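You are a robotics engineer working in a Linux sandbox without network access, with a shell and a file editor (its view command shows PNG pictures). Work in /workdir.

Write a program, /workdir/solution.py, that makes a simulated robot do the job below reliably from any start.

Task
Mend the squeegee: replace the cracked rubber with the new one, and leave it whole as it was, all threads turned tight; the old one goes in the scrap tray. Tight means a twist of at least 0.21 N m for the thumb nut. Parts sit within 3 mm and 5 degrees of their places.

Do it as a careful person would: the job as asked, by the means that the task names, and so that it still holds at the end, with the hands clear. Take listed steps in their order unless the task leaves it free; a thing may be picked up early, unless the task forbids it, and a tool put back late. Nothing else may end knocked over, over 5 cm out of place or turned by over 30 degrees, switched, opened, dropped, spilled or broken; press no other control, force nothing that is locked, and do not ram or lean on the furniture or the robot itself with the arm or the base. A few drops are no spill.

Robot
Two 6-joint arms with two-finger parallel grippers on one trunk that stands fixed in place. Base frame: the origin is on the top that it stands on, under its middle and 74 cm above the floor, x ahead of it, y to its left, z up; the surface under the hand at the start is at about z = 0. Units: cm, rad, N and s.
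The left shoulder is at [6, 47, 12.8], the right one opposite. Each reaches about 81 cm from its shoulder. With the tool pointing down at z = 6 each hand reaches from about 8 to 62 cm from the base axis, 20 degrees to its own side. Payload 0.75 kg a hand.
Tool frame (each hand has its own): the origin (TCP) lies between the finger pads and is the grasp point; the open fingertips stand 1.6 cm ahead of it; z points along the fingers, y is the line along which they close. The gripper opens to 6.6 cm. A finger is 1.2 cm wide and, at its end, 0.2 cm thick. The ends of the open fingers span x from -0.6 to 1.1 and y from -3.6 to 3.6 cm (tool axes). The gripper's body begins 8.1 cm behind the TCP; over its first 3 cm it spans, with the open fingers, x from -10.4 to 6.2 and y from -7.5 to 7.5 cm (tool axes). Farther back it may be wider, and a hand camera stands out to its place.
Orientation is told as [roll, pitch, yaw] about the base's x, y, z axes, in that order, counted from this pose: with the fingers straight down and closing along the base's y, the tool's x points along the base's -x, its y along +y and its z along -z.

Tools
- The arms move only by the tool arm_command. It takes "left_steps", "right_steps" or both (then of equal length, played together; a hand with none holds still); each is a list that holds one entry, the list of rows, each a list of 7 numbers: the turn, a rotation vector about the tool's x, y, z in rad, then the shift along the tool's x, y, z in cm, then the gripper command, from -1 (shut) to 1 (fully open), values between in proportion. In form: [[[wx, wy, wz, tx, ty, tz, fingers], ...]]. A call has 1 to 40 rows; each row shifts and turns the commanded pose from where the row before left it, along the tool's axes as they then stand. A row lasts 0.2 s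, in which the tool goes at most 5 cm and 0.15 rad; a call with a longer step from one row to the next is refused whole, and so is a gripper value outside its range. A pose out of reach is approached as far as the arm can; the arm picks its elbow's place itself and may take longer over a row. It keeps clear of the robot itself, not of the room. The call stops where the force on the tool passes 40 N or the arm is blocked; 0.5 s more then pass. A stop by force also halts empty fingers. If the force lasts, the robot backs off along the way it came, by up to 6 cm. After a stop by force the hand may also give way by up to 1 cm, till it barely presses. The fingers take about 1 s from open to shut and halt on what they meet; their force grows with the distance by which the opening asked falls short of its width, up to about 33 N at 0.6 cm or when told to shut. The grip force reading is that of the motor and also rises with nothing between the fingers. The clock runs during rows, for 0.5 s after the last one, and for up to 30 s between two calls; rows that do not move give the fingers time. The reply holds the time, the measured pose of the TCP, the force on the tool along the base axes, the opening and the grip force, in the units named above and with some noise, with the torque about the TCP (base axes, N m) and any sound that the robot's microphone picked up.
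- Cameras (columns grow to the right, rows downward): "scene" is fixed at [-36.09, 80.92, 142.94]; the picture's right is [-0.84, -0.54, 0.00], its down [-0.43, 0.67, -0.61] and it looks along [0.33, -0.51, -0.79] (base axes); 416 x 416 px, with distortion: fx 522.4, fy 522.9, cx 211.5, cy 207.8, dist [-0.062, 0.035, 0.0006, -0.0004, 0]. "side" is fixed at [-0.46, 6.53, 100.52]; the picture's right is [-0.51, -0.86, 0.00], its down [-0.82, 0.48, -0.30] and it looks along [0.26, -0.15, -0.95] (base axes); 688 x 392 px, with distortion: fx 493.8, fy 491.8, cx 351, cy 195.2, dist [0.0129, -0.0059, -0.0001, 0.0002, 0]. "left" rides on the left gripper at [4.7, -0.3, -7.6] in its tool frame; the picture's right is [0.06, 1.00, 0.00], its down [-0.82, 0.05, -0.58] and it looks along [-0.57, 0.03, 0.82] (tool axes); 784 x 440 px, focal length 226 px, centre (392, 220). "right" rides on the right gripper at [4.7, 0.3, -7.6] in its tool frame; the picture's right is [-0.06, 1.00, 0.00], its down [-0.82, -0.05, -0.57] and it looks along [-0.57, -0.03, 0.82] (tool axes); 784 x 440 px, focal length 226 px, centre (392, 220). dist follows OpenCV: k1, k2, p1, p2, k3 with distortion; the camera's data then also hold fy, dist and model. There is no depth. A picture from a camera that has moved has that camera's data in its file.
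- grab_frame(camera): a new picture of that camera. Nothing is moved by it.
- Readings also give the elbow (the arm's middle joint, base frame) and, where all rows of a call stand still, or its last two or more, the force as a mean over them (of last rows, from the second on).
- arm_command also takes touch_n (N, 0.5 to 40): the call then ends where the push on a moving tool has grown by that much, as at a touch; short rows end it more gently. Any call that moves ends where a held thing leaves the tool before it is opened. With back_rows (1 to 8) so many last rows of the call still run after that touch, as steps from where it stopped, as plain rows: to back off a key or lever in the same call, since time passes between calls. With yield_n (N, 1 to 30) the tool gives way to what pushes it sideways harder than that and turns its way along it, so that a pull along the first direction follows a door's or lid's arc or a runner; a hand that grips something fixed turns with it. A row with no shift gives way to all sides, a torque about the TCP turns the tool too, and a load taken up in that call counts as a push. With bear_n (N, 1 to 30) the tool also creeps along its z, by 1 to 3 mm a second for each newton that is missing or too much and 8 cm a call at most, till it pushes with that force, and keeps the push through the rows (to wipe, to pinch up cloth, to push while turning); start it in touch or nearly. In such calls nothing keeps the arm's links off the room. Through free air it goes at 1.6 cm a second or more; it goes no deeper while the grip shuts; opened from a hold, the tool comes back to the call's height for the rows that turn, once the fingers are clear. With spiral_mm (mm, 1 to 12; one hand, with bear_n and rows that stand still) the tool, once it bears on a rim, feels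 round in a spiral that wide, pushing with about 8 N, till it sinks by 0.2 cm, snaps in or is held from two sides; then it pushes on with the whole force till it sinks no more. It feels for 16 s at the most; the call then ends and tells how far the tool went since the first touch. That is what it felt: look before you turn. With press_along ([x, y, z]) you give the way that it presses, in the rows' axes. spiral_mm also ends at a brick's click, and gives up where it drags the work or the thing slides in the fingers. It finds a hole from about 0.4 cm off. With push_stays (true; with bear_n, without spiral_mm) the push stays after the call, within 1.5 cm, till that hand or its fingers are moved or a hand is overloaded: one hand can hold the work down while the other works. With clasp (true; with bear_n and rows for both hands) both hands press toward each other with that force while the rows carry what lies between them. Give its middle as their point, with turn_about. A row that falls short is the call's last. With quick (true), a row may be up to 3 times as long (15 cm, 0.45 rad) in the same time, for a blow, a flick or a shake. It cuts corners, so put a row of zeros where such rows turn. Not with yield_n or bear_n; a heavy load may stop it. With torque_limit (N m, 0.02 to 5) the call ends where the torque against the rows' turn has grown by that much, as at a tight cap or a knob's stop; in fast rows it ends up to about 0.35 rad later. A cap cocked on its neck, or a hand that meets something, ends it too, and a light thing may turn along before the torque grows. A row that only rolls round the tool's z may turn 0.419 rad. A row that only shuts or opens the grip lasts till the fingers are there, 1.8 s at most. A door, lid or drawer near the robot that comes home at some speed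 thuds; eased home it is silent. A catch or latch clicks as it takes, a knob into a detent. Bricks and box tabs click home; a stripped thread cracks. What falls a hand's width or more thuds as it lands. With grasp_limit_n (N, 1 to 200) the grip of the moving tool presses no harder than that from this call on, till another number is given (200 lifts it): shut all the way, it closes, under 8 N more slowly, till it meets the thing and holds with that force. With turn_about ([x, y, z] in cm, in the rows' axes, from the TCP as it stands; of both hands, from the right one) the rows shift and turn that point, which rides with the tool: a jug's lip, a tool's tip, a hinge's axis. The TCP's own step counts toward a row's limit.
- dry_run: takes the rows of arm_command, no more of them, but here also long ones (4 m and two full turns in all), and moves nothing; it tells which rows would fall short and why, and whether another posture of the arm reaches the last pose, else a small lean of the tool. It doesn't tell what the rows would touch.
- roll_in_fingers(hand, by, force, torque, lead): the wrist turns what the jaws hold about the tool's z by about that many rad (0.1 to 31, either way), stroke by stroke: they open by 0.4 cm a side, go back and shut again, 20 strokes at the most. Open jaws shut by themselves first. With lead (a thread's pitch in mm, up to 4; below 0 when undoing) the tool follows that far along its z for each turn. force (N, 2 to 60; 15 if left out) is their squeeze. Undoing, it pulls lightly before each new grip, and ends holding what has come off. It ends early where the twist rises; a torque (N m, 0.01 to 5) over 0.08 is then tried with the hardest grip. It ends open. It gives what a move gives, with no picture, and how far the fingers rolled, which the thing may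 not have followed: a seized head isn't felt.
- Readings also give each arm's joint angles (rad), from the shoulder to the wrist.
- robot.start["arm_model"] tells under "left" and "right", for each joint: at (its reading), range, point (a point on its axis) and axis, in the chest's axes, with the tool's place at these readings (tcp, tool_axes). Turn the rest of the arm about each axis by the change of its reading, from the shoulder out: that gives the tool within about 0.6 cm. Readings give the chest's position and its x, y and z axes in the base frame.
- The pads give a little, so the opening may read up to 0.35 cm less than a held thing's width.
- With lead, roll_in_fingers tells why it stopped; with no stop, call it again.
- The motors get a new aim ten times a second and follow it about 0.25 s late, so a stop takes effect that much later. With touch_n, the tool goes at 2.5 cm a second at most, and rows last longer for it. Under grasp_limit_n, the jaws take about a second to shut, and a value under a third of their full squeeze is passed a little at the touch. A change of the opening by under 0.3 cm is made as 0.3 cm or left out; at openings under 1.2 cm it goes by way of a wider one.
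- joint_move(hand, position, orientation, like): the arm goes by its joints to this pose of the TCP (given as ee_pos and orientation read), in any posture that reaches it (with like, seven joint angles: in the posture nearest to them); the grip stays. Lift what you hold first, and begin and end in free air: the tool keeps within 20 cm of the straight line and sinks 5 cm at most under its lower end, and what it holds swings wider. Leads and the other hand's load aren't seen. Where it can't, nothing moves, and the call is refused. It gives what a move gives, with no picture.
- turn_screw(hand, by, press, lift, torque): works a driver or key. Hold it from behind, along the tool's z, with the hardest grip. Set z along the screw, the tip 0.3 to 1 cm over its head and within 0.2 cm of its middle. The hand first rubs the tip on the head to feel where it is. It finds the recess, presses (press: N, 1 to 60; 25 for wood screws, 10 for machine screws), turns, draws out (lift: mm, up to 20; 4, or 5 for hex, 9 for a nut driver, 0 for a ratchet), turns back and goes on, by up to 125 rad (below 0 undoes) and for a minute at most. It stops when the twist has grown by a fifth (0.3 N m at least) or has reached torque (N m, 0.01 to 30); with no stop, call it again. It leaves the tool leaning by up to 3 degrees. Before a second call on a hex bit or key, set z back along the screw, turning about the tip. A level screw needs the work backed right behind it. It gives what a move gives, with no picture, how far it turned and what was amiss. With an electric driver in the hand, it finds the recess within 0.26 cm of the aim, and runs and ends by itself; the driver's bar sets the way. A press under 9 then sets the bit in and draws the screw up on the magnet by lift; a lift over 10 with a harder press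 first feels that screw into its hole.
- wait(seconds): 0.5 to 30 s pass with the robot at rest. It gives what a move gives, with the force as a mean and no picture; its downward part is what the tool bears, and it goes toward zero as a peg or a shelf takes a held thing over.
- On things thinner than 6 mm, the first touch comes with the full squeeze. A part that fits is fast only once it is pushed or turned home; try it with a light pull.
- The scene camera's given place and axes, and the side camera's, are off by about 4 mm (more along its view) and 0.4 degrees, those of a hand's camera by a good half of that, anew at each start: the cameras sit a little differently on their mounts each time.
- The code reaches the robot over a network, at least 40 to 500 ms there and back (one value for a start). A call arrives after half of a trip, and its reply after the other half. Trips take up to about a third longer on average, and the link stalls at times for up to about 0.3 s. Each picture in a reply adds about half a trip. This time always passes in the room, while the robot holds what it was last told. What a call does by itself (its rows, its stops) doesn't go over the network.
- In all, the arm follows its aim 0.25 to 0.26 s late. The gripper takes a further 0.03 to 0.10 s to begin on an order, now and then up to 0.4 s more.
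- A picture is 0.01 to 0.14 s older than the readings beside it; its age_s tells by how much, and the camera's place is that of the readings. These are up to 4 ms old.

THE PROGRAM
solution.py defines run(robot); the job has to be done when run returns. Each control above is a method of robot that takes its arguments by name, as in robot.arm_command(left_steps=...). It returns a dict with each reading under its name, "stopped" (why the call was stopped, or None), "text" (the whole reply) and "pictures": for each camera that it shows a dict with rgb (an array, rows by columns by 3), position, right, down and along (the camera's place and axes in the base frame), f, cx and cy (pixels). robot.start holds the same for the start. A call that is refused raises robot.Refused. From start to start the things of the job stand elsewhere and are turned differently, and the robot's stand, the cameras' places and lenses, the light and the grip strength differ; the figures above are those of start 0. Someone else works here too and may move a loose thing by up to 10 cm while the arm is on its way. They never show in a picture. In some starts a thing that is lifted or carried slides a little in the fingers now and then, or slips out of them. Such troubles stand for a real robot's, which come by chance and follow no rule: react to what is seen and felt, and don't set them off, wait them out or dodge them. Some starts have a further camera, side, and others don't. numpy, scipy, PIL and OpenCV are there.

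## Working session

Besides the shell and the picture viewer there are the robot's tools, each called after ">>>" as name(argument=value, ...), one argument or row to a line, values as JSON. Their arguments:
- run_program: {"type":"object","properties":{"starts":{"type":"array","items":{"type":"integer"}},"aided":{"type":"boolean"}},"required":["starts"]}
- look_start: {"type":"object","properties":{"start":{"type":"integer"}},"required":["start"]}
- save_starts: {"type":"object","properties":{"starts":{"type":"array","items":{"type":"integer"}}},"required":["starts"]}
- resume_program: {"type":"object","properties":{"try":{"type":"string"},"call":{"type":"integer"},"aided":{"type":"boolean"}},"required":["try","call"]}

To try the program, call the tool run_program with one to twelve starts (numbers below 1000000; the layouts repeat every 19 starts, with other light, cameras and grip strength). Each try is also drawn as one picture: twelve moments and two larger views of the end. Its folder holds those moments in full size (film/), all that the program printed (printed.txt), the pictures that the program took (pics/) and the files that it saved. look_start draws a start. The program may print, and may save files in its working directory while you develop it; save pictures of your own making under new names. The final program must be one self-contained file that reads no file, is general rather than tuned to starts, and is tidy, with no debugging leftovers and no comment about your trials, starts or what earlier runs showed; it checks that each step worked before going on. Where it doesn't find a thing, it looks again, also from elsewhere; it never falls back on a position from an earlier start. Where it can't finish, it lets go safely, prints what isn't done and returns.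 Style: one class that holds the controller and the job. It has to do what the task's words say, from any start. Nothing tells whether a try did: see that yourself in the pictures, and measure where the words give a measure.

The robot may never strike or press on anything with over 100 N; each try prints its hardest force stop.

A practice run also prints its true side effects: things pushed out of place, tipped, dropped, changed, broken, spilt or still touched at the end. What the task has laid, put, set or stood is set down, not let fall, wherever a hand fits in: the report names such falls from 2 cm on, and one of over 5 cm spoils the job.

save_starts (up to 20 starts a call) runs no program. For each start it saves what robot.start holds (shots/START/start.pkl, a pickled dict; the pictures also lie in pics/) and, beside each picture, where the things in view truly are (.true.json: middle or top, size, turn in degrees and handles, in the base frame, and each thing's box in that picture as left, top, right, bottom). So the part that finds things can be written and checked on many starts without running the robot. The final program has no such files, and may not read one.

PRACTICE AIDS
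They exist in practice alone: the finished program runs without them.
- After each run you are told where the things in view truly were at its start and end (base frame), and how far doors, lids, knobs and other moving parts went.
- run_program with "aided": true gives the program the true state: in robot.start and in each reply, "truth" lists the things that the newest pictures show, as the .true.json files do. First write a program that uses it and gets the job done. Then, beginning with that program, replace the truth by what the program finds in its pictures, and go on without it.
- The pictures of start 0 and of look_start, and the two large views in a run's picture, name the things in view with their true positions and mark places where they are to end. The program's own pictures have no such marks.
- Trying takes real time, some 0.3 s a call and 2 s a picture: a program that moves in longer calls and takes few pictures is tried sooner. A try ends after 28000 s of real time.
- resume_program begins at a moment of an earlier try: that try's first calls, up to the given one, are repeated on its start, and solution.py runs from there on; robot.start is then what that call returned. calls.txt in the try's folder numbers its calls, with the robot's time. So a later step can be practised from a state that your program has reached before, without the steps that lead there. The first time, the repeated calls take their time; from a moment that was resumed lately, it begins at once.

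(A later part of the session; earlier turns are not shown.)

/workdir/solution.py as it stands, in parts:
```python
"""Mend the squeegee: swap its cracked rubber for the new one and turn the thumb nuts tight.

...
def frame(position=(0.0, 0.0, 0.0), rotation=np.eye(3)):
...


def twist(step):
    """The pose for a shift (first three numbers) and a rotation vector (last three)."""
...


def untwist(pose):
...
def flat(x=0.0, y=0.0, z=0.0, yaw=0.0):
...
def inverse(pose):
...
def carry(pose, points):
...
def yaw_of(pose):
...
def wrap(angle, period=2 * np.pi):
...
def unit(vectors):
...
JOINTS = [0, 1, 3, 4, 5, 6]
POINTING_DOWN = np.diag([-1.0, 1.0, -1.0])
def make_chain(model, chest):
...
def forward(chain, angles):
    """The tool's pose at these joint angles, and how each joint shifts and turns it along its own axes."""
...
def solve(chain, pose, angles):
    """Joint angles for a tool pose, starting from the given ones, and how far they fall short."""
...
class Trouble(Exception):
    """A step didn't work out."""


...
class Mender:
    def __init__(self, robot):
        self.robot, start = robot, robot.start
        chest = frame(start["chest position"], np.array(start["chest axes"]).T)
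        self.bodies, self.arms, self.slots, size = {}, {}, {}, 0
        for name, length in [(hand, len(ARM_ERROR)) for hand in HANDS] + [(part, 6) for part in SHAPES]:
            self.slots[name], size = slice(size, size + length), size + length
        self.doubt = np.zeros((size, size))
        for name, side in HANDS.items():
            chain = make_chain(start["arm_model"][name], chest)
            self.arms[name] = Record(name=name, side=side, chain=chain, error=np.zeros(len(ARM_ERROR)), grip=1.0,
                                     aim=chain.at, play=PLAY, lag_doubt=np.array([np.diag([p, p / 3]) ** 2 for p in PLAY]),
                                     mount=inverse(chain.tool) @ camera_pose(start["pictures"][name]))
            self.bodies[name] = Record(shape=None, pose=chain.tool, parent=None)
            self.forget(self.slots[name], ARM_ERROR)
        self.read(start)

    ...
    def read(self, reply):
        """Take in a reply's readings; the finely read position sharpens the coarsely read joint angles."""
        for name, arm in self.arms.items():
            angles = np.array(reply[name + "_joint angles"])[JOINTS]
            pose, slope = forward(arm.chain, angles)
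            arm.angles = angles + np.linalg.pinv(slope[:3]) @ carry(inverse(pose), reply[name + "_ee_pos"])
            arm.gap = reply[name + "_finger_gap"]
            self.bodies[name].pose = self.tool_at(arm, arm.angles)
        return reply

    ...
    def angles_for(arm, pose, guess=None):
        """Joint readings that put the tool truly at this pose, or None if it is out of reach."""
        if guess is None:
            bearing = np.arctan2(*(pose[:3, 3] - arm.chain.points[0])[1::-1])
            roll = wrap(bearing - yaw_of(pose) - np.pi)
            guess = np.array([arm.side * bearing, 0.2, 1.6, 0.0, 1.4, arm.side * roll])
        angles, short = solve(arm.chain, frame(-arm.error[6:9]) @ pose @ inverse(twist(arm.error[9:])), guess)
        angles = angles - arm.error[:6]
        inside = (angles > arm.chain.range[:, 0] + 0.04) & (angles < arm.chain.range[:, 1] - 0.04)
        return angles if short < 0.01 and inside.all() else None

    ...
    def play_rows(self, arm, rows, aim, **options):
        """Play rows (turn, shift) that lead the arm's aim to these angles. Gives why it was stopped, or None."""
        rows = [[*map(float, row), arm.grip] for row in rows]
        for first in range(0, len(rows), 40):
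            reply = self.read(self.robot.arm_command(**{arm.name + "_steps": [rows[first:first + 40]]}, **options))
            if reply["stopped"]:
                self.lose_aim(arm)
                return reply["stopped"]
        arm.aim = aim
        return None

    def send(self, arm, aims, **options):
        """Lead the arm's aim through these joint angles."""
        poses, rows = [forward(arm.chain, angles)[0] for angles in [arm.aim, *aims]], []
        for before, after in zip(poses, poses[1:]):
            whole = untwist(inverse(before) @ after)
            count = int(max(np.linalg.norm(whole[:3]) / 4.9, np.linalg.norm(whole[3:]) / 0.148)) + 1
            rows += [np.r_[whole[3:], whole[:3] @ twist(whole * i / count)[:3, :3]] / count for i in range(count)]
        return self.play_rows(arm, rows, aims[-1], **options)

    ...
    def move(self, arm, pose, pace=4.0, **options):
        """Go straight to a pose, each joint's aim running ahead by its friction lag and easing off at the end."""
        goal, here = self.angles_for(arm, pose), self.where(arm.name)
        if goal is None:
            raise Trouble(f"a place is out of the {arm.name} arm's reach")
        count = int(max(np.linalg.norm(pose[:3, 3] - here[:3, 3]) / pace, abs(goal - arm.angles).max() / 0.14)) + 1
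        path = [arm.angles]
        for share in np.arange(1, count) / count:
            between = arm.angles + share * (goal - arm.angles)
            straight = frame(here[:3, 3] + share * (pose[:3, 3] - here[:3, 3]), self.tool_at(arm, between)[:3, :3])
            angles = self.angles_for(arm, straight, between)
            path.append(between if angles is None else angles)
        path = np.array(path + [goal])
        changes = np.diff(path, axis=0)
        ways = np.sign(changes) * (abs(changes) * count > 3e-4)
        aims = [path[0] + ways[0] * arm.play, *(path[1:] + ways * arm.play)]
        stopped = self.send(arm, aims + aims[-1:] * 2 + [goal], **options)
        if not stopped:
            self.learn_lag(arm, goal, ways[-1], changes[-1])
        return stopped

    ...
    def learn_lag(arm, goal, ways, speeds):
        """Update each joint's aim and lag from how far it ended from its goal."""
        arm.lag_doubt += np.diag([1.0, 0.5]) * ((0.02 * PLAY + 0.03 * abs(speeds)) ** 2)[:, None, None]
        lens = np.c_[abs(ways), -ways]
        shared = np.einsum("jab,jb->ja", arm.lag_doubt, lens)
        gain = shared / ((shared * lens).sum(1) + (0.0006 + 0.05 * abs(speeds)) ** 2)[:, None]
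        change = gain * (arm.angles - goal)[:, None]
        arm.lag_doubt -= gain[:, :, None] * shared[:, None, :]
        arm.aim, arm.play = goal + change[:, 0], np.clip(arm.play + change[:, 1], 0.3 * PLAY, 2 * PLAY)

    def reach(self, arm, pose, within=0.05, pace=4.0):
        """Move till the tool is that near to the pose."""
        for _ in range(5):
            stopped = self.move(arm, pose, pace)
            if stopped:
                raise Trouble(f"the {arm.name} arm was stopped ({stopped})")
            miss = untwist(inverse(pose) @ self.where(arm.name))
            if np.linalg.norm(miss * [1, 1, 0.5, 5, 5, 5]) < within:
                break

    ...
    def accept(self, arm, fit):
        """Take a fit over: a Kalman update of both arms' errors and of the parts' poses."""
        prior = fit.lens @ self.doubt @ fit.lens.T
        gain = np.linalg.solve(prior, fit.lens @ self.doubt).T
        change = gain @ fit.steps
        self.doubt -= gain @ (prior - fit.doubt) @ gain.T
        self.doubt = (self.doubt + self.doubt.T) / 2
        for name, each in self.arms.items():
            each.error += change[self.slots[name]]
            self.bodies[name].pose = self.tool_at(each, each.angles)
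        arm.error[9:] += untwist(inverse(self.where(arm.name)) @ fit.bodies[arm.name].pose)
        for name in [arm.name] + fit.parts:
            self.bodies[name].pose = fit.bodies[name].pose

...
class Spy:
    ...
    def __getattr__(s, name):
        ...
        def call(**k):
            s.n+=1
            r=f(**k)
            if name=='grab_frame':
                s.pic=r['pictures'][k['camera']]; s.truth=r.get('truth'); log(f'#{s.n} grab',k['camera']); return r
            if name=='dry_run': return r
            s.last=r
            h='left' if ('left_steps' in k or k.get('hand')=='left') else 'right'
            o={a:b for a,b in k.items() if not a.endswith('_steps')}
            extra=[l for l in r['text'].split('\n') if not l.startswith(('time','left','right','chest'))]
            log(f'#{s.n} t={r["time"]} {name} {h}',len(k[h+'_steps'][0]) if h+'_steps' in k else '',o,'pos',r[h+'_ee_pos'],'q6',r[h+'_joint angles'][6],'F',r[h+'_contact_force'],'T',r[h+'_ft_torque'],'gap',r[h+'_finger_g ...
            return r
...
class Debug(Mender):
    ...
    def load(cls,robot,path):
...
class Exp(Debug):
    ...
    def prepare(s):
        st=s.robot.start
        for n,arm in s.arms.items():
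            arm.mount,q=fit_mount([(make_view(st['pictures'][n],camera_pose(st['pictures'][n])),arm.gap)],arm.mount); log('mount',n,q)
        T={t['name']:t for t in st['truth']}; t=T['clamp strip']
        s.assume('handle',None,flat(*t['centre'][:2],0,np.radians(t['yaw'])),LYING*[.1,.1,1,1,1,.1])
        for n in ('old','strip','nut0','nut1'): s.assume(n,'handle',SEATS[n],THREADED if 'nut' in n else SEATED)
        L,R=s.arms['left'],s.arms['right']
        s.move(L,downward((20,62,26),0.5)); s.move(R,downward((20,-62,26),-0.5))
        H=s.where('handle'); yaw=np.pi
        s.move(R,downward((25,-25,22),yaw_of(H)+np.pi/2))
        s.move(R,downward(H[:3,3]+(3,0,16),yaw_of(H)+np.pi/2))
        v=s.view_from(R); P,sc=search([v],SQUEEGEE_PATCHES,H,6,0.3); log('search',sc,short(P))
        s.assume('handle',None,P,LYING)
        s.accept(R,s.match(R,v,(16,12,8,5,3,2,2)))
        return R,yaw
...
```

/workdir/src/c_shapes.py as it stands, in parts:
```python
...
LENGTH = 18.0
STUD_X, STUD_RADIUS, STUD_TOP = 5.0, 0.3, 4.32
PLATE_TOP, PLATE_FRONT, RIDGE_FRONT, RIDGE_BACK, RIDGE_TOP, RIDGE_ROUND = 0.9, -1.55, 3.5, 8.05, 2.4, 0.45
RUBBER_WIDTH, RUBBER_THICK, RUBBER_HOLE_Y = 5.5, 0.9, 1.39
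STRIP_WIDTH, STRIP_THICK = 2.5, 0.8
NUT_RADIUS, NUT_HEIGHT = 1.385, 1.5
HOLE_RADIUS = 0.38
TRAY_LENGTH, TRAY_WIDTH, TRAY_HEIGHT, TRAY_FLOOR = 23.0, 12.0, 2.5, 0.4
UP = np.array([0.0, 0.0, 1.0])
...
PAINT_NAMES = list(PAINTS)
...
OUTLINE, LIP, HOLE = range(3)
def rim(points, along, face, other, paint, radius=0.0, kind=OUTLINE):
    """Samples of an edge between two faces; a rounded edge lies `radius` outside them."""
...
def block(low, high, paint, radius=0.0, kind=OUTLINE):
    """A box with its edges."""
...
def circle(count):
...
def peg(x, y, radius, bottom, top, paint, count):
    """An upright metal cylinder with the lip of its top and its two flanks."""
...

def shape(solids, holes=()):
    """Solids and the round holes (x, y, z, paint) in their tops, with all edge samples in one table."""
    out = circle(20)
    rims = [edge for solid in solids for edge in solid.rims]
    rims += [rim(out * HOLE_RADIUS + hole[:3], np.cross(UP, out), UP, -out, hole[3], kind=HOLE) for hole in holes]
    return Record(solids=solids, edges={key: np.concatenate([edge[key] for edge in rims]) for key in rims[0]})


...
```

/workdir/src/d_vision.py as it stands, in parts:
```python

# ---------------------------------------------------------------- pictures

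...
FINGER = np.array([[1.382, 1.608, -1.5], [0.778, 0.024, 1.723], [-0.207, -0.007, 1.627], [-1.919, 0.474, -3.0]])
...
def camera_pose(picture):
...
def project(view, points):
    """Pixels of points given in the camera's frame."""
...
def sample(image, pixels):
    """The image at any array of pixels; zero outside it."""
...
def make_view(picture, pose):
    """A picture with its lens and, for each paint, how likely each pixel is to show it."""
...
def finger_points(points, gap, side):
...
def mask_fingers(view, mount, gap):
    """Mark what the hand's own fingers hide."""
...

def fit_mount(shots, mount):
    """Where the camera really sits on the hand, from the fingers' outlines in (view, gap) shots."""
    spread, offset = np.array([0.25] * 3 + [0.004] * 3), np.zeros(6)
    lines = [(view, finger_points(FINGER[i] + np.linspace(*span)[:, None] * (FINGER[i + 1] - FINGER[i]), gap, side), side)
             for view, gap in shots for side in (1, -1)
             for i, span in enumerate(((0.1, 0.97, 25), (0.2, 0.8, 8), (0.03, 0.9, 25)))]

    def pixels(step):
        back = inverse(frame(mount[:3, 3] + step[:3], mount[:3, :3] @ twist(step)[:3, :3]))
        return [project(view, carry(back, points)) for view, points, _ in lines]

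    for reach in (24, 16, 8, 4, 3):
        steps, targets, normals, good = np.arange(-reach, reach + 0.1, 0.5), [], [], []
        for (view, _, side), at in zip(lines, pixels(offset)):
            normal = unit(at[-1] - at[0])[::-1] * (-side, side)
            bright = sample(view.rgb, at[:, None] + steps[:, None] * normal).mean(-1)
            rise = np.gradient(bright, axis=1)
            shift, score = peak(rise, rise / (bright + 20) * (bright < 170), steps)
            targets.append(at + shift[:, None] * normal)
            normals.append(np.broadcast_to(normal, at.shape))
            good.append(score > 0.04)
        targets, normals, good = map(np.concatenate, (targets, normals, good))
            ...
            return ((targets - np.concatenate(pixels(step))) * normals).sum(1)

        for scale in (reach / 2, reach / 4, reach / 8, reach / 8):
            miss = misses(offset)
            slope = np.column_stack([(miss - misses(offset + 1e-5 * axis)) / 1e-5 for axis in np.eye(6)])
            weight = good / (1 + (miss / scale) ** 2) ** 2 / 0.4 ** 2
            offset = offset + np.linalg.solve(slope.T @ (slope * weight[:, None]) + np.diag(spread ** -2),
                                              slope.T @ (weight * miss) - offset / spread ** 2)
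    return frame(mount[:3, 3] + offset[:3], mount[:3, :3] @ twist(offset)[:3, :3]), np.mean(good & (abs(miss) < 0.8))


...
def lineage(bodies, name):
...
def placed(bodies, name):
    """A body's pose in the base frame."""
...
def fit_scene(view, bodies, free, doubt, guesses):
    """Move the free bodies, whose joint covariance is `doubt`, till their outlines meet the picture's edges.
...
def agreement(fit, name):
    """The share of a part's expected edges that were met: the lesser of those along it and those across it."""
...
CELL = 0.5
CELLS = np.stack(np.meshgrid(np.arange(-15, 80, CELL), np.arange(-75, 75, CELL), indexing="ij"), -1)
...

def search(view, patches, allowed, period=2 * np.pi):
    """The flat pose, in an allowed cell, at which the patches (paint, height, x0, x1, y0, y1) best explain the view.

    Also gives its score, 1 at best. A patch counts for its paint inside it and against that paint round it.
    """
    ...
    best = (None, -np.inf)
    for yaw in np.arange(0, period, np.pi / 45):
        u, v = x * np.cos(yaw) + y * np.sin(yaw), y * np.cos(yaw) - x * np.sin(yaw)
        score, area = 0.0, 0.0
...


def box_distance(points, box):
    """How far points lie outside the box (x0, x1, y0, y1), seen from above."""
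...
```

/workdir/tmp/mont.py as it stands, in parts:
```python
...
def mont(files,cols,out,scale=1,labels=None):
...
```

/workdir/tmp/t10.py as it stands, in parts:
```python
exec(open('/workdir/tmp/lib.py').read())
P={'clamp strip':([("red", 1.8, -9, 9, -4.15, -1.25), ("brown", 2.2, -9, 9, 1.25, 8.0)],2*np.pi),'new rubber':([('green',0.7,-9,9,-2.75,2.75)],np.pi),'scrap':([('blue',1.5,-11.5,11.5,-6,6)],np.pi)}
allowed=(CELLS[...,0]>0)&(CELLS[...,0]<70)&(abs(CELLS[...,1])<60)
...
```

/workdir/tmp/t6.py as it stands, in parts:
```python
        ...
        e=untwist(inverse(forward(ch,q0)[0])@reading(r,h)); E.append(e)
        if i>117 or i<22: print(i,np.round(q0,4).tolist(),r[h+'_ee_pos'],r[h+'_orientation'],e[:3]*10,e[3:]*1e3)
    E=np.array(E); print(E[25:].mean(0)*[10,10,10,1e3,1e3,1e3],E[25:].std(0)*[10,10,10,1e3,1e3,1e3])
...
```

```bash
cd /workdir && cp -r src tmp/src_v2 && cat > src/e_job.py <<'E'


# ---------------------------------------------------------------- the controller and the job

HANDS = {"left": -1, "right": 1}
NUTS = ("nut0", "nut1")
SHAPES = make_shapes()
LABELS = {"handle": "squeegee", "old": "cracked rubber", "new": "new rubber", "strip": "clamp strip",
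          "nut0": "first thumb nut", "nut1": "second thumb nut", "tray": "scrap tray"}
CLAMP_TOP = PLATE_TOP + RUBBER_THICK + STRIP_THICK
SEATS = {"old": flat(0, -RUBBER_HOLE_Y, PLATE_TOP), "new": flat(0, -RUBBER_HOLE_Y, PLATE_TOP),
         "strip": flat(0, 0, PLATE_TOP + RUBBER_THICK),
         "nut0": flat(-STUD_X, 0, CLAMP_TOP), "nut1": flat(STUD_X, 0, CLAMP_TOP)}
RUBBER_FRONT = -RUBBER_HOLE_Y - RUBBER_WIDTH / 2
PITCH, THREAD_TOP, TIGHT = 0.125, 3.32, 0.21

FULL_GAP, TIP, WRIST = 6.6, 1.72, 20.0
HAND_BOX = (-10.4, 6.2, -7.5, 7.5)
ARM_SPAN, ROLL_RANGE = 59.7, 2.85
TRAVEL_HEIGHT, HOVER_HEIGHT = 8.7, 13.0
POSTS = [(0.0, 0.0, 2.8, 5.5), (6.0, 47.0, 6.5, 11.0), (6.0, -47.0, 6.5, 11.0)]  # x, y, radius, radius of the foot
LOOKOUTS = [(24.0, 22.0), (42.0, 28.0), (12.0, 26.0)]
PLAY = np.array([0.003, 0.019, 0.010, 0.004, 0.0055, 0.005])  # lag of each joint behind its aim, from friction

# Standard deviations. An arm's error is six joint offsets, a shift of its foot and a small pose at the tool.
ARM_ERROR = np.r_[[0.04] * 6, 0.8, 0.8, 0.4, [0.0] * 6]
ARM_DRIFT = np.r_[[0.0007] * 6, [0.01] * 3]
ARM_REST = np.r_[[0.05] * 3, [0.003] * 3]
LYING = np.array([1.0, 1.0, 0.005, 0.001, 0.001, 0.08])
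SEATED = np.array([0.06, 0.06, 0.02, 0.003, 0.003, 0.01])
THREADED = np.array([0.01, 0.01, 0.2, 0.002, 0.002, 0.002])
GRIPPED = np.array([0.3, 0.1, 0.3, 0.015, 0.05, 0.015])
AGREED = 0.35


class Trouble(Exception):
    """A step didn't work out."""


def downward(position, yaw):
    """The pose of a tool that points down, with its camera on the side away from `yaw`."""
    return flat(*position, yaw) @ frame(rotation=POINTING_DOWN)


def heading(tool):
    return yaw_of(tool) + np.pi


def raised(pose, height):
    return frame((0, 0, height)) @ pose


def post_gaps(x, y, yaw):
    """The room between the hand's body and each of the robot's own posts."""
    cos, sin = np.cos(yaw), np.sin(yaw)
    return [box_distance(np.stack([(x - px) * cos + (y - py) * sin, (x - px) * sin - (y - py) * cos], -1), HAND_BOX)
            - radius for px, py, radius, _ in POSTS]


class Mender:
    def __init__(self, robot):
        self.robot, start = robot, robot.start
        chest = frame(start["chest position"], np.array(start["chest axes"]).T)
        self.bodies, self.arms, self.slots, size = {}, {}, {}, 0
        for name, length in [(hand, len(ARM_ERROR)) for hand in HANDS] + [(part, 6) for part in SHAPES]:
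            self.slots[name], size = slice(size, size + length), size + length
        self.doubt = np.zeros((size, size))
        for name, side in HANDS.items():
            chain, picture = make_chain(start["arm_model"][name], chest), start["pictures"][name]
            mount = fit_mount(make_view(picture, camera_pose(picture)), start[name + "_finger_gap"],
                              inverse(chain.tool) @ camera_pose(picture))
            self.arms[name] = Record(name=name, side=side, chain=chain, shoulder=chain.points[1], mount=mount,
                                     error=np.zeros(len(ARM_ERROR)), grip=1.0, aim=chain.at, play=PLAY, drags=[],
                                     lag_doubt=np.array([np.diag([play, play / 3]) ** 2 for play in PLAY]))
            self.bodies[name] = Record(shape=None, pose=chain.tool, parent=None)
            self.forget(self.slots[name], ARM_ERROR)
        self.read(start)
        self.fixed_cameras = [camera for camera in start["pictures"] if camera not in HANDS]
        self.missing, self.seen, self.tightenings = ["tray", "new", "handle"], set(), dict.fromkeys(NUTS, 0)
        for name in self.missing:
            self.assume(name, None, np.eye(4))
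        for name in ("old", "strip", *NUTS):
            self.assume(name, "handle", SEATS[name])

    # ------------------------------------------------------------ what is known

    def forget(self, slot, spread):
        self.doubt[slot, :], self.doubt[:, slot] = 0.0, 0.0
        self.doubt[slot, slot] = np.diag(np.square(spread))

    def assume(self, name, parent, pose):
        """Note a part at this pose on its parent: a hand, the handle, the tray, or None for the top."""
        spread = {None: LYING, "tray": LYING, "handle": THREADED if name in NUTS else SEATED}.get(parent, GRIPPED)
        self.bodies[name] = Record(shape=SHAPES[name], pose=pose, parent=parent, spread=spread)
        self.forget(self.slots[name], spread)

    def hand_over(self, name, parent):
        """Note that a part, where it is, now belongs to this hand or tray."""
        self.assume(name, parent, inverse(self.where(parent)) @ self.where(name))

    def loosen(self, name, share):
        """Allow for a part having shifted by that share of its spread."""
        slot = self.slots[name]
        self.doubt[slot, slot] += np.diag((share * self.bodies[name].spread) ** 2)

    def where(self, name):
        return placed(self.bodies, name)

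    def on(self, name):
        return self.bodies[name].parent

    def root(self, name):
        return lineage(self.bodies, name)[-1]

    def held_by(self, arm):
        return next((name for name in SHAPES if self.on(name) == arm.name), None)

    def footprint(self, name):
        covered = name == "handle" and "handle" in (self.on("old"), self.on("new"))
        return (-LENGTH / 2, LENGTH / 2, RUBBER_FRONT, RIDGE_BACK) if covered else SHAPES[name].box

    def read(self, reply):
        """Take in a reply's readings; the finely read position sharpens the coarsely read joint angles."""
        for name, arm in self.arms.items():
            angles = np.array(reply[name + "_joint angles"])[JOINTS]
            pose, slope = forward(arm.chain, angles)
            arm.angles = angles + np.linalg.pinv(slope[:3]) @ carry(inverse(pose), reply[name + "_ee_pos"])
            arm.gap, arm.twist = reply[name + "_finger_gap"], reply[name + "_ft_torque"][2]
            self.bodies[name].pose = self.tool_at(arm, arm.angles)
        return reply

    # ------------------------------------------------------------ what an arm can reach

    @staticmethod
    def tool_at(arm, angles):
        return frame(arm.error[6:9]) @ forward(arm.chain, angles + arm.error[:6])[0] @ twist(arm.error[9:])

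    @staticmethod
    def bearing(arm, x, y):
        return np.arctan2(y - arm.shoulder[1], x - arm.shoulder[0])

    def angles_for(self, arm, pose, guess=None):
        """Joint readings that put the tool truly at this pose, or None if it is out of reach."""
        if guess is None:
            bearing = self.bearing(arm, *pose[:2, 3])
            guess = np.array([arm.side * bearing, 0.2, 1.6, 0.0, 1.4, arm.side * wrap(bearing - heading(pose))])
        angles, short = solve(arm.chain, frame(-arm.error[6:9]) @ pose @ inverse(twist(arm.error[9:])), guess)
        angles = angles - arm.error[:6]
        inside = (angles > arm.chain.range[:, 0] + 0.04) & (angles < arm.chain.range[:, 1] - 0.04)
        return angles if short < 0.01 and inside.all() else None

    def ease(self, arm, x, y, z, yaw):
        """The least margin, in cm, that the arm has with its tool pointing down there."""
        stretch = np.hypot(np.hypot(x - arm.shoulder[0], y - arm.shoulder[1]), z + WRIST - arm.shoulder[2])
        roll = abs(wrap(self.bearing(arm, x, y) - yaw))
        return np.min(np.broadcast_arrays(ARM_SPAN - stretch, 20 * (ROLL_RANGE - roll), *post_gaps(x, y, yaw)), axis=0)

    def ease_at(self, arm, tool):
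        return self.ease(arm, *tool[:3, 3], heading(tool))

    def near(self, arm, tool):
        """The pose nearest to this one that is within the arm's reach and clear of the posts."""
        position, shoulder = tool[:3, 3].copy(), arm.shoulder[:2]
        limit = np.sqrt((ARM_SPAN - 1) ** 2 - (position[2] + WRIST - arm.shoulder[2]) ** 2)
        position[:2] = shoulder + (position[:2] - shoulder) * min(1, limit / np.linalg.norm(position[:2] - shoulder))
        for _ in range(3):
            for (x, y, _, _), gap in zip(POSTS, post_gaps(*position[:2], heading(tool))):
                position[:2] -= min(gap, 0) * unit(position[:2] - (x, y))
        roll = wrap(self.bearing(arm, *position[:2]) - heading(tool))
        return frame(position, flat(yaw=roll - np.clip(roll, -ROLL_RANGE, ROLL_RANGE))[:3, :3] @ tool[:3, :3])

    # ------------------------------------------------------------ moving

    def play_rows(self, arm, rows, aim, **options):
        """Play rows (turn, shift) that lead the arm's aim to these angles. Gives why it was stopped, or None."""
        rows = [[*map(float, row), arm.grip] for row in rows]
        for first in range(0, len(rows), 40):
            reply = self.read(self.robot.arm_command(**{arm.name + "_steps": [rows[first:first + 40]]}, **options))
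            if reply["stopped"]:
                arm.aim = arm.angles
                arm.lag_doubt[:, 0, :], arm.lag_doubt[:, :, 0] = 0.0, 0.0
                arm.lag_doubt[:, 0, 0] = arm.play ** 2
                return reply["stopped"]
        arm.aim = aim
        return None

    def send(self, arm, aims, **options):
        """Lead the arm's aim through these joint angles."""
        poses, rows = [forward(arm.chain, angles)[0] for angles in [arm.aim, *aims]], []
        for before, after in zip(poses, poses[1:]):
            whole = untwist(inverse(before) @ after)
            count = int(max(np.linalg.norm(whole[:3]) / 4.9, np.linalg.norm(whole[3:]) / 0.148)) + 1
            rows += [np.r_[whole[3:], whole[:3] @ twist(whole * i / count)[:3, :3]] / count for i in range(count)]
        return self.play_rows(arm, rows, aims[-1], **options)

    def roll_to(self, arm, roll, pace=0.41, **options):
        """Roll the wrist to this angle; a larger one is clockwise as seen from above."""
        angle = roll - arm.side * arm.aim[5]
        count = int(abs(angle) / pace) + 1
        aim = np.r_[arm.aim[:5], arm.side * roll]
        return self.play_rows(arm, [(0, 0, angle / count, 0, 0, 0)] * count, aim, **options)

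    def move(self, arm, pose, pace=4.0, detour=False, touching=False):
        """Go straight to a pose, each joint's aim running ahead by its friction lag and easing off at the end."""
        goal, here = self.angles_for(arm, pose), self.where(arm.name)
        if goal is None:
            raise Trouble(f"a place is out of the {arm.name} arm's reach")
        count = int(max(np.linalg.norm(pose[:3, 3] - here[:3, 3]) / pace, abs(goal - arm.angles).max() / 0.14)) + 1
        path = [arm.angles]
        for share in np.arange(1, count) / count:
            between = arm.angles + share * (goal - arm.angles)
            straight = frame(here[:3, 3] + share * (pose[:3, 3] - here[:3, 3]), self.tool_at(arm, between)[:3, :3])
            angles = self.angles_for(arm, self.near(arm, straight) if detour else straight, between)
            path.append(between if angles is None else angles)
        path = np.array(path + [goal])
        changes = np.diff(path, axis=0)
        ways = np.sign(changes) * (abs(changes) * count > 3e-4)
        aims = [path[0] + ways[0] * arm.play, *(path[1:] + ways * arm.play)]
        stopped = self.send(arm, aims + aims[-1:] * 2 + [goal])
        if stopped:
            raise Trouble(f"the {arm.name} arm was stopped ({stopped})")
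        if not touching:
            self.learn_lag(arm, goal, ways[-1], changes[-1])

    @staticmethod
    def learn_lag(arm, goal, ways, speeds):
        """Update each joint's aim and lag from how far it ended from its goal."""
        arm.lag_doubt += np.diag([1.0, 0.5]) * ((0.02 * PLAY + 0.03 * abs(speeds)) ** 2)[:, None, None]
        lens = np.c_[abs(ways), -ways]
        shared = np.einsum("jab,jb->ja", arm.lag_doubt, lens)
        gain = shared / ((shared * lens).sum(1) + (0.0006 + 0.05 * abs(speeds)) ** 2)[:, None]
        change = gain * (arm.angles - goal)[:, None]
        arm.lag_doubt -= gain[:, :, None] * shared[:, None, :]
        arm.aim, arm.play = goal + change[:, 0], np.clip(arm.play + change[:, 1], 0.3 * PLAY, 2 * PLAY)

    def miss(self, arm, pose):
        """How far the tool is from a pose, heights counting half and turns as at the studs."""
        return np.linalg.norm(untwist(inverse(pose) @ self.where(arm.name)) * [1, 1, 0.5, 3, 3, STUD_X])

    def reach(self, arm, pose, within, pace=1.5):
        """Move till the tool is that near to the pose."""
        for _ in range(4):
            if self.miss(arm, pose) > within:
                self.move(arm, pose, pace)

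    def rise(self, arm, height=TRAVEL_HEIGHT):
        here = self.where(arm.name)
        if here[2, 3] < height - 0.8:
            self.move(arm, raised(here, height - here[2, 3]), 1.5)

    def travel(self, arm, pose):
        """Go to a pose, or above it if it lies low, over the parts and with the other arm out of the way."""
        self.park(next(other for other in self.arms.values() if other is not arm))
        self.rise(arm)
        self.move(arm, self.near(arm, raised(pose, max(TRAVEL_HEIGHT - pose[2, 3], 0))), detour=True)

    def park(self, arm):
        rest = downward((arm.shoulder[0] + 24, arm.shoulder[1], 24), 0.0)
        if self.miss(arm, rest) > 5:
            self.rise(arm)
            self.move(arm, rest, detour=True)

    def press(self, arm, depth):
        """Bear down by aiming that far under the tool."""
        goal = self.angles_for(arm, raised(self.where(arm.name), -depth), arm.angles)
        if goal is None:
            raise Trouble(f"the {arm.name} arm can't bear down here")
        change = goal - arm.angles
        self.send(arm, [goal + np.sign(change) * arm.play * (abs(change) > 0.1 * abs(change).max())] * 3)

    def set_gap(self, arm, gap):
        arm.grip = float(np.clip(2 * gap / FULL_GAP - 1, -1, 1))
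        self.send(arm, [arm.aim] * 3)

    def open_for(self, arm, name):
        self.set_gap(arm, SHAPES[name].width + 1.1)

    @staticmethod
    def grips(arm, name):
        return -0.6 < arm.gap - SHAPES[name].width < 0.25

    def shut_on(self, arm, name):
        self.set_gap(arm, 0.0)
        self.loosen(self.root(name), 0.15)
        if not self.grips(arm, name):
            raise Trouble(f"the fingers missed the {LABELS[name]}")

    def let_go(self, arm, name):
        self.send(arm, [arm.angles] * 2)
        self.open_for(arm, name)

    # ------------------------------------------------------------ looking

    def fixed_views(self):
        pictures = [self.robot.grab_frame(camera=camera)["pictures"][camera] for camera in self.fixed_cameras]
        return [make_view(picture, camera_pose(picture)) for picture in pictures]

    def view_from(self, arm):
        """A new picture from a hand; what was known of the arm's error has aged since the last one."""
        picture, own = self.robot.grab_frame(camera=arm.name)["pictures"][arm.name], self.slots[arm.name]
        arm.error[9:] = 0.0
        self.forget(slice(own.start + 9, own.stop), ARM_REST)
        self.doubt[own, own] += np.diag(np.r_[ARM_DRIFT, np.zeros(6)] ** 2)
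        self.bodies[arm.name].pose = self.tool_at(arm, arm.angles)
        view = make_view(picture, self.where(arm.name) @ arm.mount)
        mask_fingers(view, arm.mount, arm.gap)
        return view

    def match(self, arm, view, root, guess=None):
        """Fit the hand, what it holds, and a part with all that lies on it to a view. Nothing is taken over yet."""
        parts = [name for name in SHAPES if self.root(name) in (root, arm.name)]
        bodies = {name: Record(**vars(self.bodies[name])) for name in [arm.name] + parts}
        doubt, lens = self.doubt.copy(), np.zeros((6 * len(bodies), len(self.doubt)))
        lens[:6, self.slots[arm.name]] = np.c_[forward(arm.chain, arm.angles + arm.error[:6])[1],
                                               np.r_[bodies[arm.name].pose[:3, :3].T, np.zeros((3, 3))], np.eye(6)]
        for i, name in enumerate(parts, 1):
            slot, body = self.slots[name], bodies[name]
            lens[6 * i:6 * i + 6, slot] = np.eye(6)
            if body.parent is None:
                jump = 0.0 if guess is None else max(0.5, np.linalg.norm(guess[:2, 3] - body.pose[:2, 3]) / 2)
                doubt[slot, slot] += np.diag((body.spread * (0.05 + jump * np.array([1, 1, 0, 0, 0, 1]))) ** 2)
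                continue
            doubt[slot, :], doubt[:, slot] = 0.0, 0.0
            doubt[slot, slot] = np.diag(body.spread ** 2)
            if body.parent == "handle":
                body.pose = raised(SEATS[name], (body.pose[2, 3] - CLAMP_TOP) * (name in NUTS))
        free = list(bodies)
        bodies["camera"] = Record(shape=None, pose=arm.mount, parent=arm.name)
        fit = fit_scene(view, bodies, free, lens @ doubt @ lens.T, {} if guess is None else {root: guess})
        if fit:
            fit.lens, fit.parts, fit.before = lens, parts, doubt
        return fit

    def accept(self, arm, fit):
        """Take a fit over: a Kalman update of both arms' errors and of the parts' poses."""
        prior = fit.lens @ fit.before @ fit.lens.T
        gain = np.linalg.solve(prior, fit.lens @ fit.before).T
        change, doubt = gain @ fit.steps, fit.before - gain @ (prior - fit.doubt) @ gain.T
        self.doubt = (doubt + doubt.T) / 2
        for name, each in self.arms.items():
            each.error += change[self.slots[name]]
            self.bodies[name].pose = self.tool_at(each, each.angles)
        arm.error[9:] += untwist(inverse(self.where(arm.name)) @ fit.bodies[arm.name].pose)
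        for name in SHAPES:
            self.bodies[name].pose = self.bodies[name].pose @ twist(change[self.slots[name]])
        for name in [arm.name] + fit.parts:
            self.bodies[name].pose = fit.bodies[name].pose

    def track(self, arm, *names):
        """Correct, from a new picture, parts that should be nearly where they are thought to be."""
        fit = self.match(arm, self.view_from(arm), self.root(names[0]))
        for name in names:
            if agreement(fit, name) < AGREED:
                raise Trouble(f"the {LABELS[name]} doesn't show where it should be")
        self.accept(arm, fit)

    def patches(self, name):
        """What a part looks like from above, as patches for `search`."""
        if name != "handle":
            return [(SHAPES[name].paint, SHAPES[name].top, *SHAPES[name].box)]
        rubbers = [SHAPES[rubber].paint for rubber in ("old", "new") if self.on(rubber) == "handle"]
        ends, edge = (-LENGTH / 2, LENGTH / 2), STRIP_WIDTH / 2
        return ([("brown", 2.0, *ends, edge if rubbers else PLATE_FRONT, RIDGE_BACK)]
                + [(paint, 1.8, *ends, RUBBER_FRONT, -edge if self.on("strip") == "handle" else edge) for paint in rubbers])

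    def sight(self, arm, name):
        """Find a loose part in a new picture, even if it lies some way off or the other way round."""
        view, known = self.view_from(arm), self.where(name)
        fits = [self.match(arm, view, name)]
        guess, score = search(view, self.patches(name), np.linalg.norm(CELLS - known[:2, 3], axis=-1) < 14)
        if score > 0.15:
            ways = [guess, guess @ flat(0, sum(self.footprint(name)[2:]), yaw=np.pi)]
            ways.sort(key=lambda way: abs(wrap(yaw_of(way) - yaw_of(known))))
            if name in NUTS:
                ways = [frame(guess[:3, 3], known[:3, :3])]
            fits += [self.match(arm, view, name, way) for way in ways[:1 if name in ("tray", "strip") else 2]]
        fit = max(fits, key=lambda fit: agreement(fit, name) - 0.03 * fits.index(fit))
        if agreement(fit, name) < AGREED:
            return False
        self.accept(arm, fit)
        return True

    def overviews(self):
        """Ever more laborious sets of views of the whole top."""
        yield self.fixed_views()
        for arm in self.arms.values():
            self.park(arm)
        yield self.fixed_views()
        for x, y in LOOKOUTS:
            for arm in self.arms.values():
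                self.travel(arm, downward((x, -arm.side * y, 32.0), 0.0))
                yield [self.view_from(arm)]

    def leads(self, name):
        """Places where a part may lie: where it was last, then where it shows in ever new views."""
        if name in self.seen:
            yield self.where(name)
        allowed = (CELLS[..., 0] > -5) & (CELLS[..., 0] < 68) & (abs(CELLS[..., 1]) < 65)
        for other in NUTS:
            if name in NUTS and other != name:
                allowed &= np.linalg.norm(CELLS - self.where(other)[:2, 3], axis=-1) > 2.5
        for views in self.overviews():
            found = [search(view, self.patches(name), allowed & in_range(view)) for view in views]
            guess, score = max(found, key=lambda result: result[1], default=(None, 0.0))
            if score > 0.35:
                yield guess
                allowed &= np.linalg.norm(CELLS - guess[:2, 3], axis=-1) > 3

    def hover(self, arm, name, yaw):
        """Go to where the camera overlooks a part."""
        box = self.footprint(name)
        middle = carry(self.where(name), (0, (box[2] + box[3]) / 2, 0))
        self.travel(arm, downward((*middle[:2], HOVER_HEIGHT), yaw) @ frame((1.5, 0, 0)))

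    def find(self, name):
        for guess in self.leads(name):
            self.assume(name, None, guess)
            self.loosen(name, 1.5)
            arm, yaw = max(((arm, yaw_of(guess) + turn) for arm in self.arms.values() for turn in (np.pi / 2, -np.pi / 2)),
                           key=lambda way: self.ease(way[0], *guess[:2, 3], HOVER_HEIGHT, way[1]))
            self.hover(arm, name, yaw)
            if self.sight(arm, name):
                self.missing.remove(name)
                self.seen.add(name)
                return
        raise Trouble(f"the {LABELS[name]} can't be found")

    def miss_part(self, name):
        if name not in self.missing:
            self.missing.append(name)
        raise Trouble(f"the {LABELS[name]} isn't where it was")
E
cat > src/f_job.py <<'E'

    # ------------------------------------------------------------ planning

    def grip_pose(self, name, yaw):
        """The tool's pose for gripping a part, with a heading as near to `yaw` as the part allows."""
        part = self.where(name)
        if name in NUTS:
            return downward(carry(part, (0, 0, TIP + 0.45)), yaw)
        return downward(carry(part, (0, 0, TIP + 0.17)), yaw + wrap(yaw_of(part) - yaw, np.pi))

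    def goals(self, name):
        """The poses in which a part may end."""
        if name == "old":
            return [self.where("tray") @ flat(0, 0, TRAY_FLOOR, turn) for turn in (0, np.pi)]
        return [self.where("handle") @ SEATS[name] @ flat(yaw=turn) for turn in (TURNS if name in NUTS else [0])]

    def ways_to_take(self, name):
        turns = TURNS if name in NUTS else (0, np.pi)
        return [(arm, self.grip_pose(name, yaw_of(self.where(name)) + turn)) for arm in self.arms.values() for turn in turns]

    def effort(self, arm, tool):
        """A small cost that prefers, of equally easy ways, the one nearest to where a hand is."""
        roll = wrap(self.bearing(arm, *tool[:2, 3]) - heading(tool))
        return 0.01 * np.linalg.norm(tool[:2, 3] - self.where(arm.name)[:2, 3]) + 0.1 * abs(roll - arm.side * arm.angles[5])

    def plan(self, name, goals):
        """The arm and heading to take a part with, and whether that grip gets it to a goal without setting it down."""
        back, ways = inverse(self.where(name)), []
        for arm, tool in self.ways_to_take(name):
            start = min(self.ease_at(arm, tool), EASY)
            end = max((min(self.ease_at(arm, goal @ back @ tool), EASY) for goal in goals), default=EASY)
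            ways.append(Record(arm=arm, yaw=heading(tool), start=start, end=end, effort=self.effort(arm, tool)))
        way = max(ways, key=lambda way: min(way.start, way.end) - way.effort)
        if min(way.start, way.end) >= min(max(way.start for way in ways), max(way.end for way in ways), 2.0) - 0.5:
            return way.arm, way.yaw, True
        way = max(ways, key=lambda way: way.start - way.effort)
        return way.arm, way.yaw, False

    def room_map(self):
        """For each cell of the top: its distance from the known things, and from any others that show."""
        cells = np.dstack([CELLS, np.zeros(CELLS.shape[:2])])
        gaps = [box_distance(carry(inverse(self.where(name)), cells), self.footprint(name))
                for name in SHAPES if self.on(name) is None and name in self.seen]
        gaps += [np.linalg.norm(CELLS - (x, y), axis=-1) - foot for x, y, _, foot in POSTS]
        room, strange = np.min(gaps, axis=0), np.zeros(CELLS.shape[:2], bool)
        for view in self.fixed_views():
            strange |= not_bare(view) & (room > 4)
        strange = cv2.morphologyEx(strange.astype(np.uint8), cv2.MORPH_OPEN, np.ones((4, 4), np.uint8))
        return room.astype(np.float32), cv2.distanceTransform(1 - strange, cv2.DIST_L2, 5) * CELL

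    def free_spot(self, arm, name, goals):
        """A free place on the top for the held part, from which it can be taken on to one of the goals."""
        (room, wide), part, (x, y) = self.room_map(), self.where(name), CELLS.transpose(2, 0, 1)
        turn, best = heading(self.where(arm.name)) - yaw_of(part), (np.inf, None)
        half = int(LENGTH / 2 / CELL) + 1
        around = np.stack(np.meshgrid(*[np.arange(-half, half + 1) * CELL] * 2, [0.0], indexing="ij"), -1)[:, :, 0]
        onward = [(other, flip) for other in self.arms.values() for flip in (0, np.pi) if any(
            self.ease(other, *goal[:2, 3], 2.0, yaw_of(goal) + flip) > 0 for goal in goals)] or [(arm, turn)]
        for change in np.arange(-6, 6) * np.pi / 6:
            yaw = yaw_of(part) + change
            covered = (box_distance(carry(flat(yaw=-yaw), around), SHAPES[name].box) < 0.1).astype(np.uint8)
            ease = np.minimum(self.ease(arm, x, y, HOVER_HEIGHT, yaw + turn),
                              np.max([self.ease(other, x, y, HOVER_HEIGHT, yaw + flip) for other, flip in onward], axis=0))
            cost = (np.linalg.norm(CELLS - part[:2, 3], axis=-1) * 0.1 + abs(change) * 0.5 + np.maximum(12 - x, 0)
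                    + np.maximum(4.0 - cv2.erode(room, covered), 0) ** 2 + np.maximum(3.0 - ease, 0) ** 2
                    + np.maximum(11.0 - cv2.erode(wide, covered), 0) ** 2 * 0.1)
            cell = np.unravel_index(cost.argmin(), cost.shape)
            best = min(best, (cost[cell], flat(*CELLS[cell], yaw=yaw)), key=lambda spot: spot[0])
        return best[1]

    # ------------------------------------------------------------ taking and putting

    def overlook(self, arm, name, yaw):
        """Look at a part from above; if it has been moved, the plan has to be made anew."""
        root, before = self.root(name), self.where(name)
        self.hover(arm, root, yaw)
        if not self.sight(arm, root):
            self.miss_part(root)
        if np.linalg.norm(self.where(name)[:2, 3] - before[:2, 3]) > 4:
            raise Trouble(f"the {LABELS[root]} has been moved")

    def approach(self, arm, name, yaw):
        """Bring the open fingers round a part."""
        self.open_for(arm, name)
        self.overlook(arm, name, yaw)
        self.travel(arm, self.grip_pose(name, yaw))
        for height in (3.5, 0.0):
            self.reach(arm, raised(self.grip_pose(name, yaw), height), 0.25)
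            self.track(arm, name)
        self.reach(arm, self.grip_pose(name, yaw), 0.15)

    def take(self, arm, name, yaw):
        self.approach(arm, name, yaw)
        self.shut_on(arm, name)
        root = self.root(name)
        self.hold(arm, name)
        self.move(arm, raised(self.where(arm.name), STUD_TOP + 1.0 - self.where(name)[2, 3]), 0.7)
        self.loosen(root, 0.3)
        self.check_hold(arm, name)

    def hold(self, arm, name):
        if name in NUTS:
            self.bodies[name].pose = self.bodies[name].pose @ flat(yaw=heading(self.where(arm.name)) - yaw_of(self.where(name)))
        self.hand_over(name, arm.name)

    def check_hold(self, arm, name):
        if not self.grips(arm, name):
            raise Trouble(f"the {LABELS[name]} has slipped out")
        self.track(arm, name)

    def tool_for(self, name, pose):
        """The tool's pose that puts the held part at this pose."""
        return pose @ inverse(self.bodies[name].pose)

    def set_down(self, arm, name, pose, parent=None):
        self.travel(arm, self.tool_for(name, pose))
        self.check_hold(arm, name)
        self.reach(arm, self.tool_for(name, raised(pose, 1.2)), 0.3)
        self.move(arm, self.tool_for(name, raised(pose, -0.1)), 0.5, touching=True)
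        self.let_go(arm, name)
        lying = flat(*self.where(name)[:2, 3], pose[2, 3], yaw_of(self.where(name)))
        self.assume(name, parent, inverse(self.where(parent)) @ lying if parent else lying)
        self.seen.add(name)
        self.rise(arm)
        self.track(arm, name)

    def set_aside(self, arm, name, goals=()):
        self.set_down(arm, name, self.free_spot(arm, name, goals))

    def peek(self, arm, name, root, goal):
        """With a part in the hand, look past it at where it is to go."""
        tool = self.tool_for(name, raised(goal, STUD_TOP + 2.5 - goal[2, 3]))
        shifts = [(2.0, 0.0, 0.0)] if name in NUTS else [(4.0 + 3.0 * (root == "tray"), side * 4.0, 0.0) for side in (1, -1)]
        views = [tool @ frame(shift) for shift in shifts]
        if root == "handle":
            views.sort(key=lambda view: carry(inverse(self.where(root)), view[:3, 3])[1])
        self.travel(arm, max(views, key=lambda view: min(self.ease_at(arm, view), 1.0)))
        self.check_hold(arm, name)
        if not self.sight(arm, root):
            self.miss_part(root)

    def easiest_goal(self, arm, name):
        tools = [self.tool_for(name, goal) for goal in self.goals(name)]
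        return int(np.argmax([min(self.ease_at(arm, tool), EASY) - self.effort(arm, tool) for tool in tools]))

    def lay_in_tray(self, arm, name):
        choice = self.easiest_goal(arm, name)
        self.peek(arm, name, "tray", self.goals(name)[choice])
        self.set_down(arm, name, self.goals(name)[choice], "tray")

    def slip_on(self, arm, name):
        """Line the held part's holes up with the studs, lower it over them, and let it go on its seat."""
        choice = self.easiest_goal(arm, name)

        def at(height):
            goal = self.goals(name)[choice]
            return self.tool_for(name, raised(goal, height - goal[2, 3]))

        for _ in range(6):
            self.peek(arm, name, "handle", self.goals(name)[choice])
            self.travel(arm, at(STUD_TOP))
            self.reach(arm, at(STUD_TOP + 0.8), 0.2)
            for _ in range(5):
                self.track(arm, "handle", name)
                if self.miss(arm, at(STUD_TOP + 0.3)) < 0.07:
                    break
                self.reach(arm, at(STUD_TOP + 0.3), 0.06)
            self.move(arm, at(STUD_TOP - 0.55), 0.25, touching=True)
            self.loosen("handle", 0.1)
            self.track(arm, "handle", name)
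            ends = [(0, 0, 0)] if name in NUTS else [(x, 0, 0) for x in (-STUD_X, STUD_X)]
            if carry(inverse(self.where("handle")) @ self.where(name), ends)[:, 2].max() < STUD_TOP - 0.25:
                break
        else:
            raise Trouble(f"the {LABELS[name]} doesn't go over the studs")
        height = THREAD_TOP if name in NUTS else SEATS[name][2, 3]
        self.move(arm, raised(self.where(arm.name), height - 0.05 - self.where(name)[2, 3]), 0.5, touching=True)
        self.let_go(arm, name)
        self.assume(name, "handle", raised(SEATS[name], height - SEATS[name][2, 3]))
        self.loosen("handle", 0.3)
        self.rise(arm)
        self.track(arm, name, "handle")

    def take_off(self, name):
        arm, yaw, _ = self.plan(name, [])
        self.take(arm, name, yaw)
        self.set_aside(arm, name)

    def deliver(self, name):
        """Take a part to where it belongs, or half way if no arm reaches both places."""
        arm, yaw, direct = self.plan(name, self.goals(name))
        self.take(arm, name, yaw)
        if not direct:
            self.set_aside(arm, name, self.goals(name))
        elif name == "old":
            self.lay_in_tray(arm, name)
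        else:
            self.slip_on(arm, name)

    # ------------------------------------------------------------ the thumb nuts

    def stroke_range(self, nut):
        """The arm that turns a nut best, and the wrist angles between which its hand is clear of the posts."""
        (x, y, z), ways = self.where(nut)[:3, 3], []
        rolls = np.linspace(-ROLL_RANGE, ROLL_RANGE, 58)
        for arm in self.arms.values():
            bearing = self.bearing(arm, x, y)
            gaps = np.min(post_gaps(x, y, bearing - rolls), axis=0)
            clear = gaps >= min(0.0, np.median(gaps))
            runs = np.split(np.arange(len(rolls)), np.flatnonzero(np.diff(clear)) + 1)
            run = max(runs, key=lambda run: clear[run].sum())
            stretch = np.linalg.norm(np.array([x, y, z + TIP + WRIST]) - arm.shoulder)
            score = min(ARM_SPAN - stretch, EASY) * 2 + np.ptp(rolls[run]) - self.effort(arm, downward((x, y, z), bearing))
            ways.append((score, arm, rolls[run[0]], rolls[run[-1]]))
        return max(ways, key=lambda way: way[0])[1:]

    def heading_for(self, arm, nut, roll):
        return self.bearing(arm, *self.where(nut)[:2, 3]) - roll - arm.side * arm.error[5]

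    def regrip(self, arm, nut, roll):
        """Let the nut go, roll the wrist back to this angle, and centre the fingers on the nut again."""
        self.let_go(arm, nut)
        self.roll_to(arm, roll)
        self.loosen("handle", 0.3)
        self.track(arm, nut, "handle")
        self.reach(arm, self.grip_pose(nut, heading(self.where(arm.name))), 0.13)

    def height_of(self, nut):
        return self.bodies[nut].pose[2, 3]

    def unscrew(self, nut):
        """Turn a nut off its stud and set it aside. Bearing down keeps the handle from turning with it."""
        arm, low, high = self.stroke_range(nut)
        self.approach(arm, nut, self.heading_for(arm, nut, high))
        expected, loose = 0.0, self.height_of(nut) > CLAMP_TOP + 0.1
        for _ in range(30):
            expected, yaw = max(expected, self.height_of(nut)), yaw_of(self.where("handle"))
            self.shut_on(arm, nut)
            if loose:
                self.roll_to(arm, low)
                expected += (high - low) * PITCH / (2 * np.pi)
            else:
                self.press(arm, 0.9)
                self.roll_to(arm, high - 0.7, 0.1)
            if expected > THREAD_TOP + 0.07 and self.comes_off(arm, nut):
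                return self.set_aside(arm, nut)
            self.regrip(arm, nut, high)
            loose = abs(wrap(yaw_of(self.where("handle")) - yaw)) < 0.2
        raise Trouble(f"the {LABELS[nut]} doesn't come off")

    def comes_off(self, arm, nut):
        """Lift the gripped nut a little; if the handle comes along, go back down."""
        tool, on_stud = self.where(arm.name), self.bodies[nut].pose
        self.hold(arm, nut)
        self.move(arm, raised(tool, 0.8), 0.4, touching=True)
        self.loosen("handle", 0.3)
        fit = self.match(arm, self.view_from(arm), "handle")
        if min(agreement(fit, nut), agreement(fit, "handle")) > AGREED:
            if (inverse(placed(fit.bodies, "handle")) @ placed(fit.bodies, nut))[2, 3] > on_stud[2, 3] + 0.35:
                self.accept(arm, fit)
                self.move(arm, raised(self.where(arm.name), 1.2), 0.5)
                return True
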